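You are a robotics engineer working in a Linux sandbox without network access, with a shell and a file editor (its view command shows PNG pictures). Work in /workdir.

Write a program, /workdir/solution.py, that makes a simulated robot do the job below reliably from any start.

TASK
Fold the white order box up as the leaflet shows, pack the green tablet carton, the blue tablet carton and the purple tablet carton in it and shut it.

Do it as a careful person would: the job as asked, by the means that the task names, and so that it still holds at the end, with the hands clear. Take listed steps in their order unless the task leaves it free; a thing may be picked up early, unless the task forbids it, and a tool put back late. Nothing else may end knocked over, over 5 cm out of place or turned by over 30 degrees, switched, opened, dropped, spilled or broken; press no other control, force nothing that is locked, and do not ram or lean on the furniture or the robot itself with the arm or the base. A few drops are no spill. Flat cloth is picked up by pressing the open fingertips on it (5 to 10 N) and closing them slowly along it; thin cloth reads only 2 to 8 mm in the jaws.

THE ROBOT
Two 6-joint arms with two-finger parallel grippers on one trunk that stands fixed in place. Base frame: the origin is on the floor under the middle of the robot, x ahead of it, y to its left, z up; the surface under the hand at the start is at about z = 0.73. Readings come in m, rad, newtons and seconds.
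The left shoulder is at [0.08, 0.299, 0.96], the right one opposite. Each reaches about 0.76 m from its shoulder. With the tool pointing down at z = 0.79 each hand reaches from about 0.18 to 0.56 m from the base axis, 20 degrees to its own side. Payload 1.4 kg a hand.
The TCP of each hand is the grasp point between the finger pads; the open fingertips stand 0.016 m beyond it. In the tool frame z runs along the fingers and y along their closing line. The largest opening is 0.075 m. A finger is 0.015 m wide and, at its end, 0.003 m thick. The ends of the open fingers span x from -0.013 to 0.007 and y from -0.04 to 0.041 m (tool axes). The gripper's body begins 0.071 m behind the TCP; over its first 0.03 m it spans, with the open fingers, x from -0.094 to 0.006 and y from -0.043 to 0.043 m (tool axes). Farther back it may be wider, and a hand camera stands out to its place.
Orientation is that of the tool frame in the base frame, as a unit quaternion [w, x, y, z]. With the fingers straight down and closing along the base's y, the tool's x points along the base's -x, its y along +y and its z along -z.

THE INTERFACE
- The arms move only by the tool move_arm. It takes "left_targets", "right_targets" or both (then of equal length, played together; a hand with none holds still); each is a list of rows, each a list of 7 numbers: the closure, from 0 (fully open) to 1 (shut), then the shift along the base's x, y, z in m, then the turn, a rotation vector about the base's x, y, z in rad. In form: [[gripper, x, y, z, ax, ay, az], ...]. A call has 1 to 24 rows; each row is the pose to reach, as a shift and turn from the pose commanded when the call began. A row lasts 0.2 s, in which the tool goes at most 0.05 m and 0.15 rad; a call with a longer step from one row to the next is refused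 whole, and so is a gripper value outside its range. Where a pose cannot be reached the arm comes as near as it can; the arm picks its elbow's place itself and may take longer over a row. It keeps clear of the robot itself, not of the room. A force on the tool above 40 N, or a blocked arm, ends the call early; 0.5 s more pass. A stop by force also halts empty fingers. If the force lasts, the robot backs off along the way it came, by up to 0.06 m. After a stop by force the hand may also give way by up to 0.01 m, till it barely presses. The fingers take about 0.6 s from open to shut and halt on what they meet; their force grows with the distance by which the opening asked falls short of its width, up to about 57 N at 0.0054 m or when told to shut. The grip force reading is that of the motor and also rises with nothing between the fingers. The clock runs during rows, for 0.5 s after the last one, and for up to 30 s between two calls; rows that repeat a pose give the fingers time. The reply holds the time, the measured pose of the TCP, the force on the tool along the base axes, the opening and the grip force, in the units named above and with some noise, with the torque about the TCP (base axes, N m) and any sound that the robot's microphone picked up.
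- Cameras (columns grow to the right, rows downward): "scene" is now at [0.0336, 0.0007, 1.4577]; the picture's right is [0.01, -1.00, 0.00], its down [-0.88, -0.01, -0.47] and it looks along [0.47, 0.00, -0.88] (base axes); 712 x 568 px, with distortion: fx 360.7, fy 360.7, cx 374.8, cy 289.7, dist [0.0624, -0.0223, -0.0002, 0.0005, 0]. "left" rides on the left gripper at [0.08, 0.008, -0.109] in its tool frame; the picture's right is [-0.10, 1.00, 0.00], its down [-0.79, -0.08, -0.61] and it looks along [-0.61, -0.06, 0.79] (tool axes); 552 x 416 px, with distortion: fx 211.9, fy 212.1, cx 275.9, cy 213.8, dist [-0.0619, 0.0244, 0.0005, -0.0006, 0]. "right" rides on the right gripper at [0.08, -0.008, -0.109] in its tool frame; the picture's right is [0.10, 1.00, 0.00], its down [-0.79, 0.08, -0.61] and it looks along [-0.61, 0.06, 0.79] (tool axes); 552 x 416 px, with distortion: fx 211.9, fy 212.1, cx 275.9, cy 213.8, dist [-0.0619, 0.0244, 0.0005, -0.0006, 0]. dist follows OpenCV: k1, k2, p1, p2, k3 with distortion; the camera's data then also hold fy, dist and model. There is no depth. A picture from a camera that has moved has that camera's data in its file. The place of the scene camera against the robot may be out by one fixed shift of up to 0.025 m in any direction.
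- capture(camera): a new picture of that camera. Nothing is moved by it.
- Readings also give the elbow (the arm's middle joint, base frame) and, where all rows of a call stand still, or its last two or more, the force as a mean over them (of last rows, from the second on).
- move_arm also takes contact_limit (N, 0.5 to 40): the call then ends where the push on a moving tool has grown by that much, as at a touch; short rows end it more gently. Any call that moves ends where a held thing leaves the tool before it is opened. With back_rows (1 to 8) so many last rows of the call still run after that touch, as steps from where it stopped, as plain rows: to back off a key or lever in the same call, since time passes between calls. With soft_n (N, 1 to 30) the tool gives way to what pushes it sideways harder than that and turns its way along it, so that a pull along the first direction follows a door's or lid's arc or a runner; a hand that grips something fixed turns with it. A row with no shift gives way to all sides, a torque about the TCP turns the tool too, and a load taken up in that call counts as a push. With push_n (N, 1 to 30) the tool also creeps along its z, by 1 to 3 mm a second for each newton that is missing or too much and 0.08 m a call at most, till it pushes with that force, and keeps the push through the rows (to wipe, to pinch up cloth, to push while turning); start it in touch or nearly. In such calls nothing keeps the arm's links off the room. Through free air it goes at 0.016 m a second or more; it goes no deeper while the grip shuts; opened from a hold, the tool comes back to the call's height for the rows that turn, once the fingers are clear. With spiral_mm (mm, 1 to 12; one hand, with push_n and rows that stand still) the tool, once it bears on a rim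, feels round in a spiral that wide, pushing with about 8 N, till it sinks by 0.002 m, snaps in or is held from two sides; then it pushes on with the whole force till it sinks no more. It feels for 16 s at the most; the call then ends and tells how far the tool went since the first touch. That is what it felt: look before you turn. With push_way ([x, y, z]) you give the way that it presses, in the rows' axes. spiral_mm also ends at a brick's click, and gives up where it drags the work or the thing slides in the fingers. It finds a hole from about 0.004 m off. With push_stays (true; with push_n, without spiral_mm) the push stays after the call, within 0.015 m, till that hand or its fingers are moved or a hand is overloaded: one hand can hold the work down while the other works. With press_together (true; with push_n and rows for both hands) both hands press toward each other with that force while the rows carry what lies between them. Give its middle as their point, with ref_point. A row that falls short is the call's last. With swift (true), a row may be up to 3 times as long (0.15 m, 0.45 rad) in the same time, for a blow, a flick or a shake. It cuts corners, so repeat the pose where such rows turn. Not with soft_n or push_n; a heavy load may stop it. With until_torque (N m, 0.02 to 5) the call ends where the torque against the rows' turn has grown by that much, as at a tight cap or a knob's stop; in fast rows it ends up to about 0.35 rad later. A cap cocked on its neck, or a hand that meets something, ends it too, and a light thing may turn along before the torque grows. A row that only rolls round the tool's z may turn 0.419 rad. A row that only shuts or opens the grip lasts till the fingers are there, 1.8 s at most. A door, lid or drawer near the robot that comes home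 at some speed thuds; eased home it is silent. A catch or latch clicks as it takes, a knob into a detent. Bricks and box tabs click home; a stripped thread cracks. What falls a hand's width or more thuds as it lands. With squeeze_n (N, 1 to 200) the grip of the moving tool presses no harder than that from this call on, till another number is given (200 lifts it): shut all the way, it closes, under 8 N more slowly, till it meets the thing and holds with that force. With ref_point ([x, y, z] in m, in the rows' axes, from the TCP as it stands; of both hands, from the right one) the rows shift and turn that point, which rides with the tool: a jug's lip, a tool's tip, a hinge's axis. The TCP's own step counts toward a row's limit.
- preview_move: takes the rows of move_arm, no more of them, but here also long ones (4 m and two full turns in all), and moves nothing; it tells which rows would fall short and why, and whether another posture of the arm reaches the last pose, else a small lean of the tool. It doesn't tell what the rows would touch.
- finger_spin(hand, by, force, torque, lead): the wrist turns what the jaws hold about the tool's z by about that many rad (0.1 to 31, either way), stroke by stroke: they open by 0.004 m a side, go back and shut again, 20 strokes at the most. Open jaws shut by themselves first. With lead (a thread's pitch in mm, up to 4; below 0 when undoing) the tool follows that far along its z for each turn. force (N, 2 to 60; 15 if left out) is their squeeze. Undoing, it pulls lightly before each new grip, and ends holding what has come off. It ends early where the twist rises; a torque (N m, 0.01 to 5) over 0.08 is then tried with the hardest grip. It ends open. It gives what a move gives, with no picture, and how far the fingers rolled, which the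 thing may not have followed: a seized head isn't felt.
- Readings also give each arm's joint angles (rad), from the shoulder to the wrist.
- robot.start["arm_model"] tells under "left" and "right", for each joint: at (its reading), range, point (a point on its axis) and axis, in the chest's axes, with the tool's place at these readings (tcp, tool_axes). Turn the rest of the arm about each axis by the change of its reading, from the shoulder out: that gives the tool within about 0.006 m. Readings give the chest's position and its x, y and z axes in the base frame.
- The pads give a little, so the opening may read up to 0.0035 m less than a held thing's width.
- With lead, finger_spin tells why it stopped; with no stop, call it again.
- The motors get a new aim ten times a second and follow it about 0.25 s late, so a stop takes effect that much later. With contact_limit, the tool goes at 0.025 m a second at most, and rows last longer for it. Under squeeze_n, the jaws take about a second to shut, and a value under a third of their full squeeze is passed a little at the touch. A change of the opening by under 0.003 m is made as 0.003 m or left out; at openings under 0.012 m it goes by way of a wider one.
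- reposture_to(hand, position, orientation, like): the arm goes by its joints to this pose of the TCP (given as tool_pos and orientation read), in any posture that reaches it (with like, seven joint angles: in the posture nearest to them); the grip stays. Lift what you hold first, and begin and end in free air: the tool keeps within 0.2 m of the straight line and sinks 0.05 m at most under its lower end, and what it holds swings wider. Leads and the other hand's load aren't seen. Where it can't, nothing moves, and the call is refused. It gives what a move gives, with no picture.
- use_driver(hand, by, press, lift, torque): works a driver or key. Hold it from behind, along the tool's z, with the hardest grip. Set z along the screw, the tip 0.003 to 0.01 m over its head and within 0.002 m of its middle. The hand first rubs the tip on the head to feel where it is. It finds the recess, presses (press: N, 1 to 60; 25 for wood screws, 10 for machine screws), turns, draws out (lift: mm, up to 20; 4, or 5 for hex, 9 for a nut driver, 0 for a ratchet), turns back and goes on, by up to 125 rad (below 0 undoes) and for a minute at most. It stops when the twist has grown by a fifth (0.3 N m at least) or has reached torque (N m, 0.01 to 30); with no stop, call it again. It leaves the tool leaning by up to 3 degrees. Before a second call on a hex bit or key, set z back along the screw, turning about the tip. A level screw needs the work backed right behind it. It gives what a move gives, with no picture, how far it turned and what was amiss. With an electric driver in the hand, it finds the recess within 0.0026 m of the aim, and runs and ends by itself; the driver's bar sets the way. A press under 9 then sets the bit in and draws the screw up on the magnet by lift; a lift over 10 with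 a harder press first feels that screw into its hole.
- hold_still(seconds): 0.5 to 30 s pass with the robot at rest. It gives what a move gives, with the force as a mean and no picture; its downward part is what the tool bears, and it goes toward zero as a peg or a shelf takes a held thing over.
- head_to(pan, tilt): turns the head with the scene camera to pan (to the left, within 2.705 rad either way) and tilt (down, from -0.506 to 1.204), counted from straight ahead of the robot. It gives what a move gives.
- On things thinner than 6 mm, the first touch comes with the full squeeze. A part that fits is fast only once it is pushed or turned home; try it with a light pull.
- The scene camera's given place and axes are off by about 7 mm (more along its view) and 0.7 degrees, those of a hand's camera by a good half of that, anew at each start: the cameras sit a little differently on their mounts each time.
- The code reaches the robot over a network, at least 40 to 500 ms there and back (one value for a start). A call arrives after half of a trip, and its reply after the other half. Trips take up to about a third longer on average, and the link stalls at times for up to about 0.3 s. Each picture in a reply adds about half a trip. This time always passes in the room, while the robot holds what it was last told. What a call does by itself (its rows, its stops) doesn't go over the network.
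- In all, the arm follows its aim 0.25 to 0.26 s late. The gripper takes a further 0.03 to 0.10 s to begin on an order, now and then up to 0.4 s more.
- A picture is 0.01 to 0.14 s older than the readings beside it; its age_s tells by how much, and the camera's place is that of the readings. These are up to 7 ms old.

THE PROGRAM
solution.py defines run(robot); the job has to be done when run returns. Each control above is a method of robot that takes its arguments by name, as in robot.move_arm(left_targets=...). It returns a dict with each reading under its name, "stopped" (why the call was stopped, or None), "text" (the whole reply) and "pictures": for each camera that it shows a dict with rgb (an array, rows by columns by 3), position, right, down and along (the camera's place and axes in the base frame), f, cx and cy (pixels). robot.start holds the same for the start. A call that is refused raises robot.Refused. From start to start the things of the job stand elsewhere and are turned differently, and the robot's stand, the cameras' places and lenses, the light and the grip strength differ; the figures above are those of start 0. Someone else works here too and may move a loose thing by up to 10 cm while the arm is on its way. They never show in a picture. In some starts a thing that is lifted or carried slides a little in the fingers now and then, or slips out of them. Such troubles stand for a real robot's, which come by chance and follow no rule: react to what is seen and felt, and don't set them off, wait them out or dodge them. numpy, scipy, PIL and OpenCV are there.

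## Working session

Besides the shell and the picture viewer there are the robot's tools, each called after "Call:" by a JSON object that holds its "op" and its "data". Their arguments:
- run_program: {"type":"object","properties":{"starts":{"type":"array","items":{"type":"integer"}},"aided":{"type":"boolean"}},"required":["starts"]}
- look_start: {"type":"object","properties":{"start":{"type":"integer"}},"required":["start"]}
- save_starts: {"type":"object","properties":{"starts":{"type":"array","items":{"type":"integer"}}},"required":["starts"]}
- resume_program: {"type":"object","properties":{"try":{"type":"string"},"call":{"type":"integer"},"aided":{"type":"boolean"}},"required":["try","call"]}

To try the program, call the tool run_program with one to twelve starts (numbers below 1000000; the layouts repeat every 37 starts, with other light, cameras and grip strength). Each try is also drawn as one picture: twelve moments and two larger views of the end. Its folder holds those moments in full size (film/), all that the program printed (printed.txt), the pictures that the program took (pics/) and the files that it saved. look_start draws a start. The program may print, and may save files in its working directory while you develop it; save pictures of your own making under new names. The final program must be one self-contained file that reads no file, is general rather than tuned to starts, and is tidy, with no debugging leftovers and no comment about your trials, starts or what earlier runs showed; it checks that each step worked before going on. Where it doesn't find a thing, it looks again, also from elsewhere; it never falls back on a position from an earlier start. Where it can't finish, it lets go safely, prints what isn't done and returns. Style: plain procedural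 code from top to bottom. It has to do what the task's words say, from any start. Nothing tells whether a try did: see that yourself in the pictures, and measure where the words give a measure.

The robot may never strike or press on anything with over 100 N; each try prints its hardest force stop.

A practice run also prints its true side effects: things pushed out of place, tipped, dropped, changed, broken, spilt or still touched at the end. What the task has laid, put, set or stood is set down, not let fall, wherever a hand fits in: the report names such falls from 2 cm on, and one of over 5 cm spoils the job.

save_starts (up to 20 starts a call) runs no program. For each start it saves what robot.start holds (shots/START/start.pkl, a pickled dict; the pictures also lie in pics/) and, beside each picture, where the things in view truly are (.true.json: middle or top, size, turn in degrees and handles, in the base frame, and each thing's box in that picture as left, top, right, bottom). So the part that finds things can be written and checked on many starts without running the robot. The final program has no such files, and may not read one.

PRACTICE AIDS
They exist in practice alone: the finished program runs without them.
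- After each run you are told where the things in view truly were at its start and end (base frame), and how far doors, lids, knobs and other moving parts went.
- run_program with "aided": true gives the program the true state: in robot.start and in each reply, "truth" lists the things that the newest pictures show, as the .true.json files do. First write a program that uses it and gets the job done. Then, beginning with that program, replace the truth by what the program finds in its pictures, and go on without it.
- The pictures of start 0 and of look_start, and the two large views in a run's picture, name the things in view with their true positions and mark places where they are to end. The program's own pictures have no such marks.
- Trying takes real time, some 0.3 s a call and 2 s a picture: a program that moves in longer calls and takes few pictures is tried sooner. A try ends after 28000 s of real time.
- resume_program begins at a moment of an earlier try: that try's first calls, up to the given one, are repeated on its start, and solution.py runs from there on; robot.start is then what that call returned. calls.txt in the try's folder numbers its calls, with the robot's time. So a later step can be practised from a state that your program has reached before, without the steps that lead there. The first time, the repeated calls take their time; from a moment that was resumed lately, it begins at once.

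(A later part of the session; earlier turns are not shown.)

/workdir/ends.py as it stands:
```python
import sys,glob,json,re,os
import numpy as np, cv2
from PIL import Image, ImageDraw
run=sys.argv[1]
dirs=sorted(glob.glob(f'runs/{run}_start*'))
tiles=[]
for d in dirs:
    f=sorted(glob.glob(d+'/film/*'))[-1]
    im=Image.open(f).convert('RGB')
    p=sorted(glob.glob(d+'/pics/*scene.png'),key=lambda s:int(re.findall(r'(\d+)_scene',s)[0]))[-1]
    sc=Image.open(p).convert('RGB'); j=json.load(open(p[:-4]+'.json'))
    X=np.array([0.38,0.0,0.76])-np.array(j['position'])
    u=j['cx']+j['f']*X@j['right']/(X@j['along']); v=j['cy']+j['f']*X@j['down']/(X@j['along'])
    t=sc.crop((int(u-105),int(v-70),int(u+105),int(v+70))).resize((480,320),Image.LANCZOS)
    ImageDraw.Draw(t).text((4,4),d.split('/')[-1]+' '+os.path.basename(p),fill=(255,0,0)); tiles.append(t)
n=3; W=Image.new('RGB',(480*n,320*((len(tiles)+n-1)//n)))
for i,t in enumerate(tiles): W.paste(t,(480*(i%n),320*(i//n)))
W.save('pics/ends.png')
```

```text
truly, at the end (base frame, m): white order box middle [0.373, 0.057, 0.731], turned 3.0 degrees; green tablet carton middle [0.369, 0.063, 0.741], turned 93.0 degrees; white order box inside top [0.373, 0.059, 0.733], turned 3.0 degrees; blue tablet carton middle [0.32, 0.055, 0.741], turned 93.0 degrees; purple tablet carton middle [0.417, 0.061, 0.741], turned -86.0 degrees; grooved post middle [0.393, -0.536, 0.794], turned -90.0 degrees; grooved post middle [0.393, -0.48, 0.794], turned -90.0 degrees; grooved post middle [0.393, -0.424, 0.794], turned -90.0 degrees; peg board middle [0.393, -0.48, 0.744], turned -90.0 degrees; battery middle [0.503, -0.535, 0.755], turned -90.0 degrees; battery middle [0.503, -0.473, 0.755], turned -90.0 degrees
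truly, parts that move: white order box right front ear turns from 90 (shut) to 0 (open) degrees: -0 at the start, -27.9 to 172 on the way, 89.5 at the end; white order box right back ear turns from 90 (shut) to 0 (open) degrees: 0 at the start, -27.9 to 172 on the way, 88.1 at the end; white order box right lid wing turns from 90 (shut) to 0 (open) degrees: 0 at the start, 0 to 169.5 on the way, 93.1 at the end; white order box wall top turns from 90 (shut) to 0 (open) degrees: -0 at the start, -0 to 103.2 on the way, 93 at the end; white order box inner wall turns from 90 (shut) to 0 (open) degrees: 0 at the start, -1.7 to 110 on the way, 87.2 at the end; white order box front wall turns from 90 (shut) to 0 (open) degrees: -0 at the start, -0.1 to 90.6 on the way, 89.3 at the end; white order box right side turns from 90 (shut) to 0 (open) degrees: 0 at the start, 0 to 146.3 on the way, 89.9 at the end; white order box back wall turns from 90 (shut) to 0 (open) degrees: -0 at the start, -0.3 to 90.7 on the way, 87.1 at the end
The box is folded, packed and shut.

start 7007: the program ran to its end; ended at 1173 s after 705 calls; force stops 0; side effects: none; picture: runs/101_start7007/film.png
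truly, at the start (base frame, m): white order box middle [0.49, 0.014, 0.731], turned -69.0 degrees; green tablet carton middle [0.393, 0.187, 0.738], turned -170.0 degrees; white order box inside top [0.491, 0.015, 0.733], turned -69.0 degrees; blue tablet carton middle [0.58, 0.232, 0.738], turned 163.0 degrees; purple tablet carton middle [0.48, -0.253, 0.738], turned 84.0 degrees; white order box right front ear middle [0.455, -0.114, 0.731], turned to -0.0 degrees (shut 90.0, open 0.0); white order box left front ear middle [0.377, 0.085, 0.731], turned to -0.0 degrees (shut 90.0, open 0.0); white order box inner wall middle [0.374, -0.031, 0.731], turned to 0.0 degrees (shut 90.0, open 0.0); white order box wall top middle [0.395, -0.022, 0.731], turned to -0.0 degrees (shut 90.0, open 0.0); white order box left side middle [0.451, 0.114, 0.731], turned to 0.0 degrees (shut 90.0, open 0.0); white order box front wall middle [0.418, -0.014, 0.731], turned to -0.0 degrees (shut 90.0, open 0.0); white order box right side middle [0.529, -0.085, 0.731], turned to 0.0 degrees (shut 90.0, open 0.0); white order box left back ear middle [0.522, 0.142, 0.731], turned to 0.0 degrees (shut 90.0, open 0.0); white order box right back ear middle [0.6, -0.057, 0.731], turned to 0.0 degrees (shut 90.0, open 0.0); white order box left lid wing middle [0.596, 0.16, 0.731], turned to 0.0 degrees (shut 90.0, open 0.0); grooved post middle [0.493, -0.424, 0.794], turned -90.0 degrees
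truly, at the end (base frame, m): white order box middle [0.378, 0.061, 0.731], turned -5.0 degrees; green tablet carton middle [0.38, 0.066, 0.741], turned 83.0 degrees; white order box inside top [0.379, 0.063, 0.733], turned -5.0 degrees; blue tablet carton middle [0.331, 0.075, 0.741], turned 85.0 degrees; purple tablet carton middle [0.428, 0.059, 0.741], turned -98.0 degrees; grooved post middle [0.493, -0.48, 0.794], turned -90.0 degrees; grooved post middle [0.493, -0.536, 0.794], turned -90.0 degrees; grooved post middle [0.493, -0.424, 0.794], turned -90.0 degrees; peg board middle [0.493, -0.48, 0.744], turned -90.0 degrees
truly, parts that move: white order box right front ear turns from 90 (shut) to 0 (open) degrees: -0 at the start, -24.4 to 172 on the way, 89.5 at the end; white order box left front ear turns from 90 (shut) to 0 (open) degrees: -0 at the start, -34 to 172 on the way, 89.5 at the end; white order box inner wall turns from 90 (shut) to 0 (open) degrees: 0 at the start, -1.1 to 110.3 on the way, 94.3 at the end; white order box wall top turns from 90 (shut) to 0 (open) degrees: -0 at the start, -0 to 97.7 on the way, 86.2 at the end; white order box left side turns from 90 (shut) to 0 (open) degrees: 0 at the start, 0 to 147.8 on the way, 89.6 at the end; white order box front wall turns from 90 (shut) to 0 (open) degrees: -0 at the start, -0.3 to 90.6 on the way, 89.4 at the end; white order box right side turns from 90 (shut) to 0 (open) degrees: 0 at the start, 0 to 144.7 on the way, 89.7 at the end; white order box left back ear turns from 90 (shut) to 0 (open) degrees: 0 at the start, -33.9 to 172 on the way, 90.1 at the end
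The box is folded, packed and shut.

start 7008: the program ran to its end; ended at 1241 s after 616 calls; force stops 0; side effects: none; picture: runs/101_start7008/film.png
truly, at the start (base frame, m): white order box middle [0.378, -0.134, 0.731], turned -22.0 degrees; green tablet carton middle [0.292, 0.143, 0.738], turned 137.0 degrees; white order box inside top [0.378, -0.132, 0.733], turned -22.0 degrees; blue tablet carton middle [0.591, 0.115, 0.738], turned 101.0 degrees; purple tablet carton middle [0.437, -0.378, 0.738], turned -48.0 degrees; white order box left lid wing middle [0.344, 0.043, 0.731], turned to 0.0 degrees (shut 90.0, open 0.0); white order box left back ear middle [0.307, -0.023, 0.731], turned to 0.0 degrees (shut 90.0, open 0.0); white order box lid flap middle [0.458, 0.068, 0.731], turned to 0.0 degrees (shut 90.0, open 0.0); white order box lid middle [0.433, 0.005, 0.731], turned to -0.0 degrees (shut 90.0, open 0.0); white order box back wall middle [0.406, -0.062, 0.731], turned to -0.0 degrees (shut 90.0, open 0.0); white order box inner wall middle [0.331, -0.249, 0.731], turned to 0.0 degrees (shut 90.0, open 0.0); white order box wall top middle [0.34, -0.228, 0.731], turned to -0.0 degrees (shut 90.0, open 0.0); white order box front wall middle [0.349, -0.205, 0.731], turned to -0.0 degrees (shut 90.0, open 0.0); white order box left side middle [0.278, -0.094, 0.731], turned to 0.0 degrees (shut 90.0, open 0.0); white order box left front ear middle [0.249, -0.167, 0.731], turned to -0.0 degrees (shut 90.0, open 0.0); white order box right front ear middle [0.448, -0.247, 0.731], turned to -0.0 degrees (shut 90.0, open 0.0)
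truly, at the end (base frame, m): white order box middle [0.37, 0.063, 0.731], turned 8.0 degrees; green tablet carton middle [0.367, 0.068, 0.741], turned -83.0 degrees; white order box inside top [0.37, 0.065, 0.733], turned 8.0 degrees; blue tablet carton middle [0.319, 0.057, 0.741], turned -81.0 degrees; purple tablet carton middle [0.421, 0.07, 0.741], turned 98.0 degrees; grooved post middle [0.393, -0.53, 0.794], turned -90.0 degrees; grooved post middle [0.393, -0.474, 0.794], turned -90.0 degrees; grooved post middle [0.393, -0.586, 0.794], turned -90.0 degrees; peg board middle [0.393, -0.53, 0.744], turned -90.0 degrees; battery middle [0.503, -0.523, 0.755], turned -90.0 degrees
truly, parts that move: white order box left lid wing turns from 90 (shut) to 0 (open) degrees: 0 at the start, 0 to 172 on the way, 89.7 at the end; white order box left back ear turns from 90 (shut) to 0 (open) degrees: 0 at the start, -12.6 to 172 on the way, 90.3 at the end; white order box lid flap turns from 90 (shut) to 0 (open) degrees: 0 at the start, 0 to 113.1 on the way, 83.8 at the end; white order box lid turns from 90 (shut) to 0 (open) degrees: -0 at the start, -6.8 to 94.3 on the way, 94.3 at the end; white order box back wall turns from 90 (shut) to 0 (open) degrees: -0 at the start, -0.5 to 90.7 on the way, 87 at the end; white order box inner wall turns from 90 (shut) to 0 (open) degrees: 0 at the start, -2 to 110.3 on the way, 96.6 at the end; white order box wall top turns from 90 (shut) to 0 (open) degrees: -0 at the start, -0 to 98.5 on the way, 83.6 at the end; white order box front wall turns from 90 (shut) to 0 (open) degrees: -0 at the start, -0.3 to 90.2 on the way, 89.4 at the end
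The box is folded, packed and shut.

start 7009: the program ran to its end; ended at 1386 s after 698 calls; force stops 1, the hardest at 40 N; side effects: none; picture: runs/101_start7009/film.png
truly, at the start (base frame, m): white order box middle [0.458, -0.092, 0.731], turned -69.0 degrees; green tablet carton middle [0.464, 0.131, 0.738], turned -17.0 degrees; white order box inside top [0.459, -0.092, 0.733], turned -69.0 degrees; blue tablet carton middle [0.624, 0.129, 0.738], turned 54.0 degrees; purple tablet carton middle [0.531, -0.352, 0.738], turned 161.0 degrees; white order box left front ear middle [0.346, -0.02, 0.731], turned to -0.0 degrees (shut 90.0, open 0.0); white order box left side middle [0.42, 0.008, 0.731], turned to 0.0 degrees (shut 90.0, open 0.0); white order box inner wall middle [0.341, -0.136, 0.731], turned to 0.0 degrees (shut 90.0, open 0.0); white order box right front ear middle [0.422, -0.22, 0.731], turned to -0.0 degrees (shut 90.0, open 0.0); white order box wall top middle [0.363, -0.128, 0.731], turned to -0.0 degrees (shut 90.0, open 0.0); white order box front wall middle [0.385, -0.12, 0.731], turned to -0.0 degrees (shut 90.0, open 0.0); white order box left back ear middle [0.492, 0.035, 0.731], turned to 0.0 degrees (shut 90.0, open 0.0); white order box right side middle [0.496, -0.192, 0.731], turned to 0.0 degrees (shut 90.0, open 0.0); white order box left lid wing middle [0.565, 0.052, 0.731], turned to 0.0 degrees (shut 90.0, open 0.0); white order box back wall middle [0.53, -0.065, 0.731], turned to -0.0 degrees (shut 90.0, open 0.0); white order box right back ear middle [0.567, -0.165, 0.731], turned to 0.0 degrees (shut 90.0, open 0.0)
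truly, at the end (base frame, m): white order box middle [0.37, -0.074, 0.731], turned 175.0 degrees; green tablet carton middle [0.369, -0.083, 0.741], turned -93.0 degrees; white order box inside top [0.37, -0.076, 0.733], turned 175.0 degrees; blue tablet carton middle [0.422, -0.082, 0.741], turned 85.0 degrees; purple tablet carton middle [0.319, -0.074, 0.741], turned 83.0 degrees; grooved post middle [0.493, -0.524, 0.794], turned -90.0 degrees; grooved post middle [0.493, -0.58, 0.794], turned -90.0 degrees; grooved post middle [0.493, -0.636, 0.794], turned -90.0 degrees
truly, parts that move: white order box left front ear turns from 90 (shut) to 0 (open) degrees: -0 at the start, -25.1 to 172 on the way, 89.5 at the end; white order box left side turns from 90 (shut) to 0 (open) degrees: 0 at the start, 0 to 144.9 on the way, 90.6 at the end; white order box inner wall turns from 90 (shut) to 0 (open) degrees: 0 at the start, -1 to 111.6 on the way, 95.2 at the end; white order box right front ear turns from 90 (shut) to 0 (open) degrees: -0 at the start, -21.5 to 167.7 on the way, 89.5 at the end; white order box wall top turns from 90 (shut) to 0 (open) degrees: -0 at the start, -0 to 97.9 on the way, 84.4 at the end; white order box front wall turns from 90 (shut) to 0 (open) degrees: -0 at the start, -0.6 to 90.6 on the way, 89.3 at the end; white order box left back ear turns from 90 (shut) to 0 (open) degrees: 0 at the start, -25 to 172 on the way, 88.2 at the end; white order box right side turns from 90 (shut) to 0 (open) degrees: 0 at the start, 0 to 143.6 on the way, 89.7 at the end
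The box is folded, packed and shut.

start 7010: the program ran to its end; ended at 1279 s after 751 calls; force stops 0; side effects: none; picture: runs/101_start7010/film.png
truly, at the start (base frame, m): white order box middle [0.432, 0.136, 0.731], turned 111.0 degrees; green tablet carton middle [0.259, 0.222, 0.738], turned 18.0 degrees; white order box inside top [0.43, 0.135, 0.733], turned 111.0 degrees; blue tablet carton middle [0.427, 0.326, 0.738], turned -137.0 degrees; purple tablet carton middle [0.383, -0.162, 0.738], turned -89.0 degrees; white order box left lid wing middle [0.326, -0.01, 0.731], turned to 0.0 degrees (shut 90.0, open 0.0); white order box lid flap middle [0.23, 0.057, 0.731], turned to 0.0 degrees (shut 90.0, open 0.0); white order box lid middle [0.293, 0.081, 0.731], turned to -0.0 degrees (shut 90.0, open 0.0); white order box right side middle [0.393, 0.236, 0.731], turned to 0.0 degrees (shut 90.0, open 0.0); white order box left back ear middle [0.399, 0.008, 0.731], turned to 0.0 degrees (shut 90.0, open 0.0); white order box right back ear middle [0.322, 0.207, 0.731], turned to 0.0 degrees (shut 90.0, open 0.0); white order box back wall middle [0.36, 0.108, 0.731], turned to -0.0 degrees (shut 90.0, open 0.0); white order box right front ear middle [0.466, 0.264, 0.731], turned to -0.0 degrees (shut 90.0, open 0.0); white order box right lid wing middle [0.255, 0.171, 0.731], turned to 0.0 degrees (shut 90.0, open 0.0); white order box left side middle [0.471, 0.036, 0.731], turned to 0.0 degrees (shut 90.0, open 0.0); white order box front wall middle [0.504, 0.164, 0.731], turned to -0.0 degrees (shut 90.0, open 0.0)
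truly, at the end (base frame, m): white order box middle [0.37, 0.065, 0.731], turned 6.0 degrees; green tablet carton middle [0.366, 0.071, 0.741], turned 92.0 degrees; white order box inside top [0.37, 0.066, 0.733], turned 6.0 degrees; blue tablet carton middle [0.316, 0.066, 0.741], turned -85.0 degrees; purple tablet carton middle [0.414, 0.076, 0.741], turned -84.0 degrees; grooved post middle [0.393, -0.436, 0.794], turned -90.0 degrees; grooved post middle [0.393, -0.38, 0.794], turned -90.0 degrees; grooved post middle [0.393, -0.324, 0.794], turned -90.0 degrees; peg board middle [0.393, -0.38, 0.744], turned -90.0 degrees
truly, parts that move: white order box left lid wing turns from 90 (shut) to 0 (open) degrees: 0 at the start, 0 to 170.5 on the way, 89.6 at the end; white order box lid flap turns from 90 (shut) to 0 (open) degrees: 0 at the start, 0 to 106.6 on the way, 81.7 at the end; white order box lid turns from 90 (shut) to 0 (open) degrees: -0 at the start, -3.1 to 96.3 on the way, 96.3 at the end; white order box right side turns from 90 (shut) to 0 (open) degrees: 0 at the start, 0 to 145.8 on the way, 90.2 at the end; white order box left back ear turns from 90 (shut) to 0 (open) degrees: 0 at the start, -25.6 to 172 on the way, 90.1 at the end; white order box right back ear turns from 90 (shut) to 0 (open) degrees: 0 at the start, -27.6 to 172 on the way, 88.3 at the end; white order box back wall turns from 90 (shut) to 0 (open) degrees: -0 at the start, -0.5 to 90.7 on the way, 87.3 at the end; white order box right front ear turns from 90 (shut) to 0 (open) degrees: -0 at the start, -27.6 to 172 on the way, 89.5 at the end
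The box is folded, packed and shut.

start 7038: the program ran to its end; ended at 1351 s after 777 calls; force stops 0; side effects: none; picture: runs/101_start7038/film.png
truly, at the start (base frame, m): white order box middle [0.263, -0.102, 0.731], turned -150.0 degrees; green tablet carton middle [0.366, 0.074, 0.738], turned -82.0 degrees; white order box inside top [0.263, -0.103, 0.733], turned -150.0 degrees; blue tablet carton middle [0.518, -0.12, 0.738], turned -55.0 degrees; white order box lid flap middle [0.37, -0.29, 0.731], turned to 0.0 degrees (shut 90.0, open 0.0); white order box front wall middle [0.224, -0.034, 0.731], turned to -0.0 degrees (shut 90.0, open 0.0); white order box left front ear middle [0.316, 0.02, 0.731], turned to -0.0 degrees (shut 90.0, open 0.0); white order box wall top middle [0.213, -0.014, 0.731], turned to -0.0 degrees (shut 90.0, open 0.0); white order box inner wall middle [0.201, 0.007, 0.731], turned to -0.0 degrees (shut 90.0, open 0.0); white order box right lid wing middle [0.253, -0.281, 0.731], turned to 0.0 degrees (shut 90.0, open 0.0); white order box lid middle [0.336, -0.231, 0.731], turned to -0.0 degrees (shut 90.0, open 0.0); white order box left side middle [0.356, -0.049, 0.731], turned to 0.0 degrees (shut 90.0, open 0.0); leaflet middle [0.557, -0.411, 0.863], turned -147.0 degrees; white order box back wall middle [0.301, -0.169, 0.731], turned to -0.0 degrees (shut 90.0, open 0.0); white order box right back ear middle [0.208, -0.221, 0.731], turned to 0.0 degrees (shut 90.0, open 0.0); white order box left back ear middle [0.393, -0.115, 0.731], turned to 0.0 degrees (shut 90.0, open 0.0)
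truly, at the end (base frame, m): white order box middle [0.359, -0.007, 0.731], turned 176.0 degrees; green tablet carton middle [0.355, -0.01, 0.741], turned 85.0 degrees; white order box inside top [0.359, -0.008, 0.733], turned 176.0 degrees; blue tablet carton middle [0.312, -0.003, 0.741], turned -95.0 degrees; purple tablet carton middle [0.41, -0.011, 0.741], turned -94.0 degrees; grooved post middle [-0.022, -0.507, 0.794], turned -135.0 degrees; grooved post middle [-0.062, -0.547, 0.794], turned -135.0 degrees; battery middle [0.021, -0.619, 0.755], turned -135.0 degrees; lamp bar middle [0.096, -0.648, 0.738], turned -135.0 degrees; grooved post middle [-0.101, -0.586, 0.794], turned -135.0 degrees; battery middle [-0.023, -0.663, 0.755], turned -135.0 degrees; peg board middle [-0.062, -0.547, 0.744], turned -135.0 degrees; black panel middle [-0.052, -0.81, 0.791], turned -135.0 degrees
truly, parts that move: white order box lid flap turns from 90 (shut) to 0 (open) degrees: 0 at the start, 0 to 109.6 on the way, 84 at the end; white order box front wall turns from 90 (shut) to 0 (open) degrees: -0 at the start, -0.2 to 90.5 on the way, 89.4 at the end; white order box left front ear turns from 90 (shut) to 0 (open) degrees: -0 at the start, -25.2 to 172 on the way, 89.5 at the end; white order box wall top turns from 90 (shut) to 0 (open) degrees: -0 at the start, -0 to 98.2 on the way, 84.7 at the end; white order box inner wall turns from 90 (shut) to 0 (open) degrees: -0 at the start, -1.3 to 110.7 on the way, 95.4 at the end; white order box right lid wing turns from 90 (shut) to 0 (open) degrees: 0 at the start, 0 to 167.5 on the way, 89.8 at the end; white order box lid turns from 90 (shut) to 0 (open) degrees: -0 at the start, -4.1 to 94.2 on the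 way, 94.2 at the end; white order box left side turns from 90 (shut) to 0 (open) degrees: 0 at the start, 0 to 145 on the way, 89.8 at the end
The box is folded, packed and shut.
```

```bash
cd /workdir && cmp solution.py old/v101/solution_final.py && echo "clean v101 in place" && python3 ends.py 101 && cat runs/101_*/printed.txt | sort | uniq -c
```

```text
clean v101 in place
     12 The box is folded, packed and shut.
```

View /workdir/pics/ends.png

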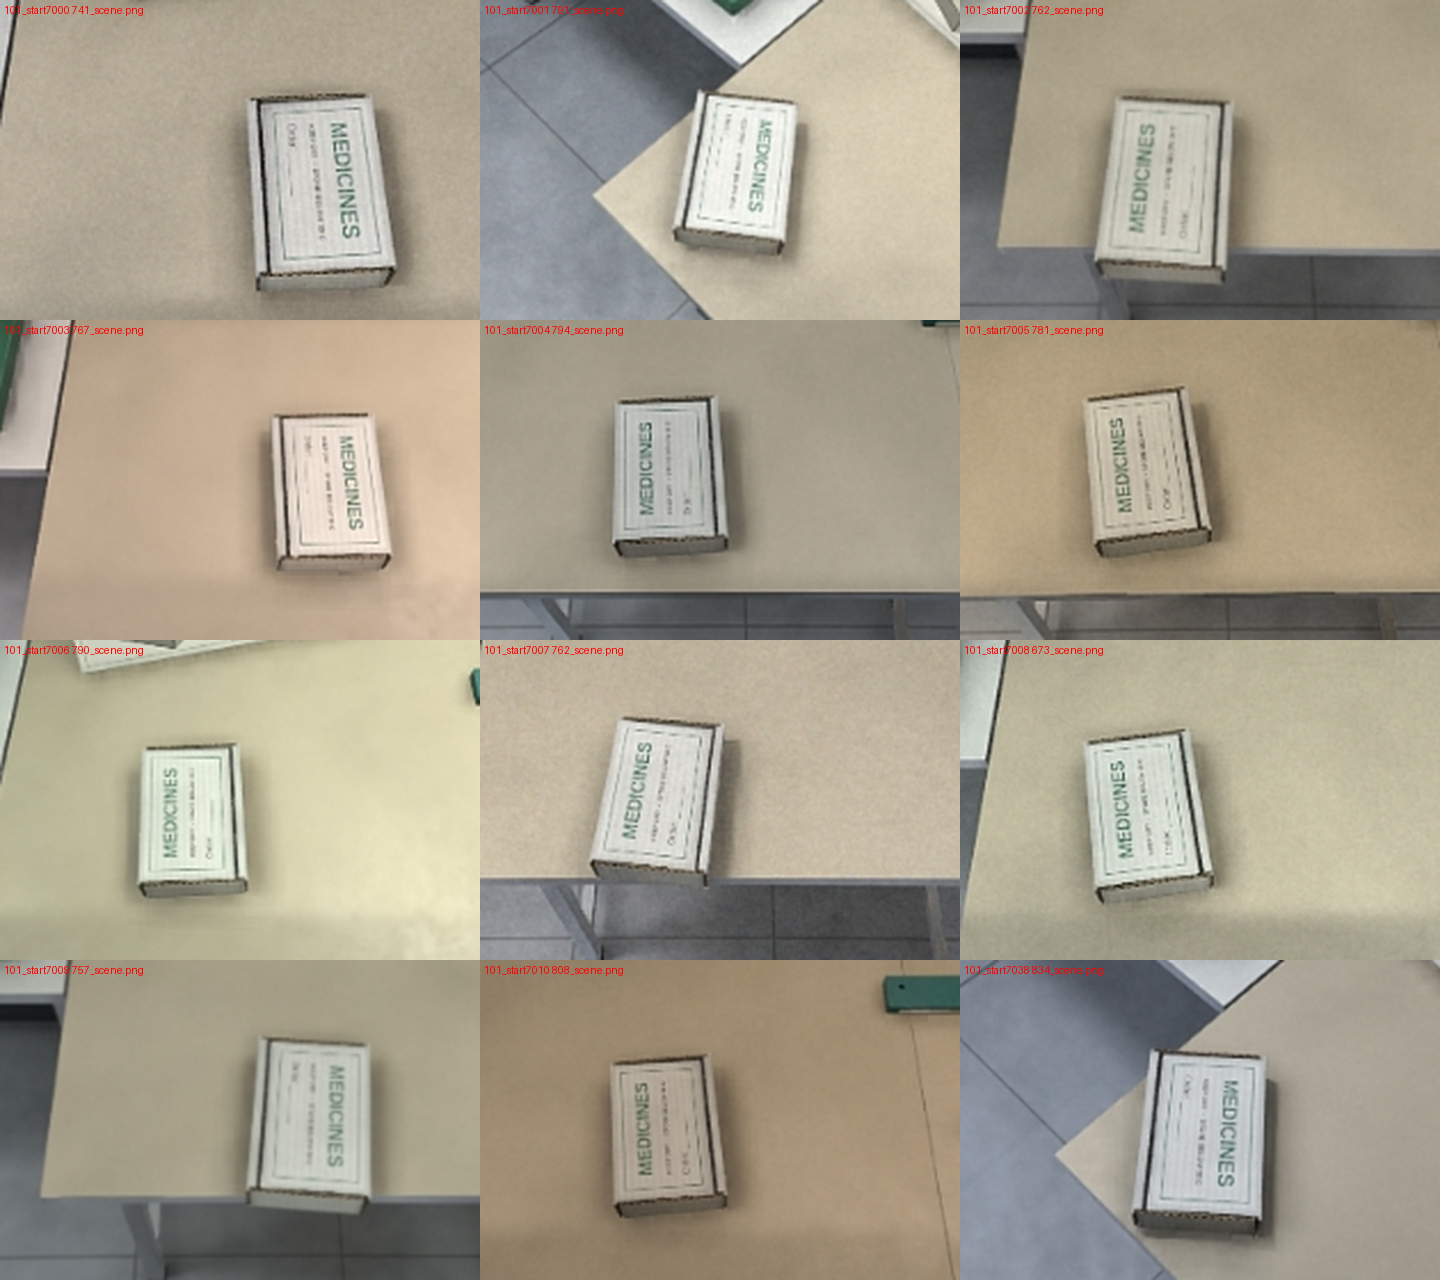

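```bash
cd /workdir && cmp solution.py old/v101/solution_final.py && echo same && python3 lint.py solution.py; wc -l solution.py; ls runs | tail -15; cat ends.py
```

```text
same
S never read set() never set set()
{100: 222, 110: 117, 120: 43, 125: 14, 130: 0, 140: 0, 150: 0}
2184 solution.py
099_start415
099_start5013
100_start341
101_start7000
101_start7001
101_start7002
101_start7003
101_start7004
101_start7005
101_start7006
101_start7007
101_start7008
101_start7009
101_start7010
101_start7038
import sys,glob,json,re,os
import numpy as np, cv2
from PIL import Image, ImageDraw
run=sys.argv[1]
dirs=sorted(glob.glob(f'runs/{run}_start*'))
tiles=[]
for d in dirs:
    f=sorted(glob.glob(d+'/film/*'))[-1]
    im=Image.open(f).convert('RGB')
    p=sorted(glob.glob(d+'/pics/*scene.png'),key=lambda s:int(re.findall(r'(\d+)_scene',s)[0]))[-1]
    sc=Image.open(p).convert('RGB'); j=json.load(open(p[:-4]+'.json'))
    X=np.array([0.38,0.0,0.76])-np.array(j['position'])
    u=j['cx']+j['f']*X@j['right']/(X@j['along']); v=j['cy']+j['f']*X@j['down']/(X@j['along'])
    t=sc.crop((int(u-105),int(v-70),int(u+105),int(v+70))).resize((480,320),Image.LANCZOS)
    ImageDraw.Draw(t).text((4,4),d.split('/')[-1]+' '+os.path.basename(p),fill=(255,0,0)); tiles.append(t)
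n=3; W=Image.new('RGB',(480*n,320*((len(tiles)+n-1)//n)))
for i,t in enumerate(tiles): W.paste(t,(480*(i%n),320*(i//n)))
W.save('pics/ends.png')
```

Call:
{"op": "run_program", "data": {"starts": [7011,7012,7013,7014,7015,7016,7017,7018,7019,7020,7021,7022]}}

```text
start 7011: the program ran to its end; ended at 1180 s after 665 calls; force stops 0; side effects: none; picture: runs/102_start7011/film.png
truly, at the start (base frame, m): white order box middle [0.412, -0.106, 0.731], turned -68.0 degrees; green tablet carton middle [0.33, 0.171, 0.738], turned 90.0 degrees; white order box inside top [0.414, -0.105, 0.733], turned -68.0 degrees; blue tablet carton middle [0.63, 0.114, 0.738], turned 70.0 degrees; purple tablet carton middle [0.575, -0.28, 0.738], turned -159.0 degrees; white order box right front ear middle [0.379, -0.235, 0.731], turned to -0.0 degrees (shut 90.0, open 0.0); white order box inner wall middle [0.297, -0.153, 0.731], turned to 0.0 degrees (shut 90.0, open 0.0); white order box wall top middle [0.318, -0.144, 0.731], turned to -0.0 degrees (shut 90.0, open 0.0); white order box front wall middle [0.34, -0.135, 0.731], turned to -0.0 degrees (shut 90.0, open 0.0); white order box right side middle [0.453, -0.205, 0.731], turned to 0.0 degrees (shut 90.0, open 0.0); white order box left side middle [0.371, -0.007, 0.731], turned to 0.0 degrees (shut 90.0, open 0.0); white order box left front ear middle [0.298, -0.037, 0.731], turned to -0.0 degrees (shut 90.0, open 0.0); white order box left back ear middle [0.442, 0.022, 0.731], turned to 0.0 degrees (shut 90.0, open 0.0); white order box right back ear middle [0.523, -0.176, 0.731], turned to 0.0 degrees (shut 90.0, open 0.0); grooved post middle [0.443, -0.474, 0.794], turned -90.0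 degrees; white order box left lid wing middle [0.516, 0.041, 0.731], turned to 0.0 degrees (shut 90.0, open 0.0)
truly, at the end (base frame, m): white order box middle [0.379, 0.08, 0.731], turned 3.0 degrees; green tablet carton middle [0.378, 0.094, 0.741], turned 93.0 degrees; white order box inside top [0.379, 0.082, 0.733], turned 3.0 degrees; blue tablet carton middle [0.327, 0.083, 0.741], turned 93.0 degrees; purple tablet carton middle [0.43, 0.083, 0.741], turned -88.0 degrees; grooved post middle [0.443, -0.53, 0.794], turned -90.0 degrees; grooved post middle [0.443, -0.474, 0.794], turned -90.0 degrees; grooved post middle [0.443, -0.586, 0.794], turned -90.0 degrees; peg board middle [0.443, -0.53, 0.744], turned -90.0 degrees
truly, parts that move: white order box right front ear turns from 90 (shut) to 0 (open) degrees: -0 at the start, -21.2 to 172 on the way, 89.5 at the end; white order box inner wall turns from 90 (shut) to 0 (open) degrees: 0 at the start, -1.4 to 110.1 on the way, 96.6 at the end; white order box wall top turns from 90 (shut) to 0 (open) degrees: -0 at the start, -0 to 98.3 on the way, 84 at the end; white order box front wall turns from 90 (shut) to 0 (open) degrees: -0 at the start, -0.1 to 90.4 on the way, 89.4 at the end; white order box right side turns from 90 (shut) to 0 (open) degrees: 0 at the start, 0 to 143.5 on the way, 89.7 at the end; white order box left side turns from 90 (shut) to 0 (open) degrees: 0 at the start, -0.1 to 145.7 on the way, 89.6 at the end; white order box left front ear turns from 90 (shut) to 0 (open) degrees: -0 at the start, -27.1 to 172 on the way, 89.5 at the end; white order box left back ear turns from 90 (shut) to 0 (open) degrees: 0 at the start, -27.1 to 172 on the way, 92 at the end
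The box is folded, packed and shut.

start 7012: the program ran to its end; ended at 1204 s after 715 calls; force stops 0; side effects: none; picture: runs/102_start7012/film.png
truly, at the start (base frame, m): white order box middle [0.448, -0.062, 0.731], turned 109.0 degrees; green tablet carton middle [0.465, 0.147, 0.738], turned -99.0 degrees; white order box inside top [0.446, -0.062, 0.733], turned 109.0 degrees; blue tablet carton middle [0.281, 0.147, 0.738], turned -48.0 degrees; purple tablet carton middle [0.275, -0.293, 0.738], turned 58.0 degrees; white order box left lid wing middle [0.336, -0.203, 0.731], turned to 0.0 degrees (shut 90.0, open 0.0); white order box left back ear middle [0.411, -0.188, 0.731], turned to 0.0 degrees (shut 90.0, open 0.0); white order box back wall middle [0.375, -0.087, 0.731], turned to -0.0 degrees (shut 90.0, open 0.0); white order box lid middle [0.307, -0.11, 0.731], turned to -0.0 degrees (shut 90.0, open 0.0); white order box right back ear middle [0.341, 0.014, 0.731], turned to 0.0 degrees (shut 90.0, open 0.0); white order box right side middle [0.413, 0.04, 0.731], turned to 0.0 degrees (shut 90.0, open 0.0); white order box right lid wing middle [0.273, -0.02, 0.731], turned to 0.0 degrees (shut 90.0, open 0.0); white order box lid flap middle [0.243, -0.132, 0.731], turned to 0.0 degrees (shut 90.0, open 0.0); white order box left side middle [0.483, -0.163, 0.731], turned to 0.0 degrees (shut 90.0, open 0.0); white order box right front ear middle [0.488, 0.065, 0.731], turned to -0.0 degrees (shut 90.0, open 0.0); white order box left front ear middle [0.558, -0.137, 0.731], turned to -0.0 degrees (shut 90.0, open 0.0)
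truly, at the end (base frame, m): white order box middle [0.359, 0.048, 0.731], turned -2.0 degrees; green tablet carton middle [0.358, 0.055, 0.741], turned -93.0 degrees; white order box inside top [0.359, 0.05, 0.733], turned -2.0 degrees; blue tablet carton middle [0.411, 0.059, 0.741], turned 89.0 degrees; purple tablet carton middle [0.307, 0.051, 0.741], turned 89.0 degrees; grooved post middle [0.343, -0.536, 0.794], turned -90.0 degrees; grooved post middle [0.343, -0.48, 0.794], turned -90.0 degrees; grooved post middle [0.343, -0.424, 0.794], turned -90.0 degrees; peg board middle [0.343, -0.48, 0.744], turned -90.0 degrees; battery middle [0.453, -0.535, 0.755], turned -90.0 degrees; battery middle [0.453, -0.473, 0.755], turned -90.0 degrees
truly, parts that move: white order box left lid wing turns from 90 (shut) to 0 (open) degrees: 0 at the start, 0 to 169.3 on the way, 89.3 at the end; white order box left back ear turns from 90 (shut) to 0 (open) degrees: 0 at the start, -27.3 to 165.7 on the way, 90.1 at the end; white order box back wall turns from 90 (shut) to 0 (open) degrees: -0 at the start, -0.4 to 90.7 on the way, 87.2 at the end; white order box lid turns from 90 (shut) to 0 (open) degrees: -0 at the start, -3 to 96.4 on the way, 96.4 at the end; white order box right back ear turns from 90 (shut) to 0 (open) degrees: 0 at the start, -22.4 to 172 on the way, 88.6 at the end; white order box right side turns from 90 (shut) to 0 (open) degrees: 0 at the start, 0 to 143.9 on the way, 90.7 at the end; white order box right lid wing turns from 90 (shut) to 0 (open) degrees: 0 at the start, 0 to 170.9 on the way, 98.9 at the end; white order box lid flap turns from 90 (shut) to 0 (open) degrees: 0 at the start, 0 to 104.3 on the way, 81.2 at the end
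The box is folded, packed and shut.

start 7013: the program ran to its end; ended at 1407 s after 754 calls; force stops 0; side effects: none; picture: runs/102_start7013/film.png
truly, at the start (base frame, m): white order box middle [0.464, 0.116, 0.731], turned -59.0 degrees; green tablet carton middle [0.42, 0.323, 0.738], turned -42.0 degrees; white order box inside top [0.466, 0.117, 0.733], turned -59.0 degrees; blue tablet carton middle [0.719, 0.342, 0.738], turned 117.0 degrees; purple tablet carton middle [0.468, -0.102, 0.738], turned 124.0 degrees; white order box inner wall middle [0.358, 0.052, 0.731], turned to -0.0 degrees (shut 90.0, open 0.0); white order box wall top middle [0.378, 0.064, 0.731], turned to -0.0 degrees (shut 90.0, open 0.0); white order box left front ear middle [0.341, 0.167, 0.731], turned to -0.0 degrees (shut 90.0, open 0.0); white order box front wall middle [0.398, 0.076, 0.731], turned to -0.0 degrees (shut 90.0, open 0.0); white order box left side middle [0.409, 0.208, 0.731], turned to 0.0 degrees (shut 90.0, open 0.0); white order box right front ear middle [0.452, -0.016, 0.731], turned to -0.0 degrees (shut 90.0, open 0.0); white order box left back ear middle [0.474, 0.247, 0.731], turned to 0.0 degrees (shut 90.0, open 0.0); white order box right side middle [0.52, 0.025, 0.731], turned to 0.0 degrees (shut 90.0, open 0.0); white order box left lid wing middle [0.544, 0.278, 0.731], turned to 0.0 degrees (shut 90.0, open 0.0); white order box back wall middle [0.53, 0.156, 0.731], turned to -0.0 degrees (shut 90.0, open 0.0); white order box lid middle [0.592, 0.194, 0.731], turned to -0.0 degrees (shut 90.0, open 0.0)
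truly, at the end (base frame, m): white order box middle [0.404, -0.115, 0.731], turned 172.0 degrees; green tablet carton middle [0.404, -0.119, 0.741], turned 80.0 degrees; white order box inside top [0.403, -0.117, 0.733], turned 172.0 degrees; blue tablet carton middle [0.455, -0.13, 0.741], turned -97.0 degrees; purple tablet carton middle [0.351, -0.111, 0.741], turned 81.0 degrees
truly, parts that move: white order box inner wall turns from 90 (shut) to 0 (open) degrees: -0 at the start, -2.7 to 109.8 on the way, 89.2 at the end; white order box wall top turns from 90 (shut) to 0 (open) degrees: -0 at the start, -0 to 101.1 on the way, 91.1 at the end; white order box left front ear turns from 90 (shut) to 0 (open) degrees: -0 at the start, -27.9 to 172 on the way, 89.5 at the end; white order box front wall turns from 90 (shut) to 0 (open) degrees: -0 at the start, -0.3 to 90.7 on the way, 89.3 at the end; white order box left side turns from 90 (shut) to 0 (open) degrees: 0 at the start, 0 to 146.3 on the way, 90.2 at the end; white order box right front ear turns from 90 (shut) to 0 (open) degrees: -0 at the start, -25.4 to 172 on the way, 89.5 at the end; white order box left back ear turns from 90 (shut) to 0 (open) degrees: 0 at the start, -27.9 to 172 on the way, 88.3 at the end; white order box right side turns from 90 (shut) to 0 (open) degrees: 0 at the start, 0 to 145 on the way, 89.8 at the end
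The box is folded, packed and shut.

start 7014: the program ran to its end; ended at 1196 s after 685 calls; force stops 0; side effects: none; picture: runs/102_start7014/film.png
truly, at the start (base frame, m): white order box middle [0.461, -0.092, 0.731], turned -115.0 degrees; green tablet carton middle [0.355, 0.124, 0.738], turned 163.0 degrees; white order box inside top [0.462, -0.093, 0.733], turned -115.0 degrees; blue tablet carton middle [0.621, 0.14, 0.738], turned 153.0 degrees; purple tablet carton middle [0.482, -0.347, 0.738], turned 0.0 degrees; white order box right front ear middle [0.345, -0.157, 0.731], turned to -0.0 degrees (shut 90.0, open 0.0); white order box right side middle [0.416, -0.19, 0.731], turned to 0.0 degrees (shut 90.0, open 0.0); white order box front wall middle [0.391, -0.06, 0.731], turned to -0.0 degrees (shut 90.0, open 0.0); white order box wall top middle [0.369, -0.05, 0.731], turned to -0.0 degrees (shut 90.0, open 0.0); white order box inner wall middle [0.348, -0.04, 0.731], turned to 0.0 degrees (shut 90.0, open 0.0); white order box right back ear middle [0.486, -0.221, 0.731], turned to 0.0 degrees (shut 90.0, open 0.0); white order box back wall middle [0.531, -0.124, 0.731], turned to -0.0 degrees (shut 90.0, open 0.0); white order box right lid wing middle [0.559, -0.243, 0.731], turned to 0.0 degrees (shut 90.0, open 0.0); white order box left front ear middle [0.434, 0.038, 0.731], turned to -0.0 degrees (shut 90.0, open 0.0); white order box left side middle [0.506, 0.005, 0.731], turned to 0.0 degrees (shut 90.0, open 0.0); white order box lid middle [0.597, -0.154, 0.731], turned to -0.0 degrees (shut 90.0, open 0.0)
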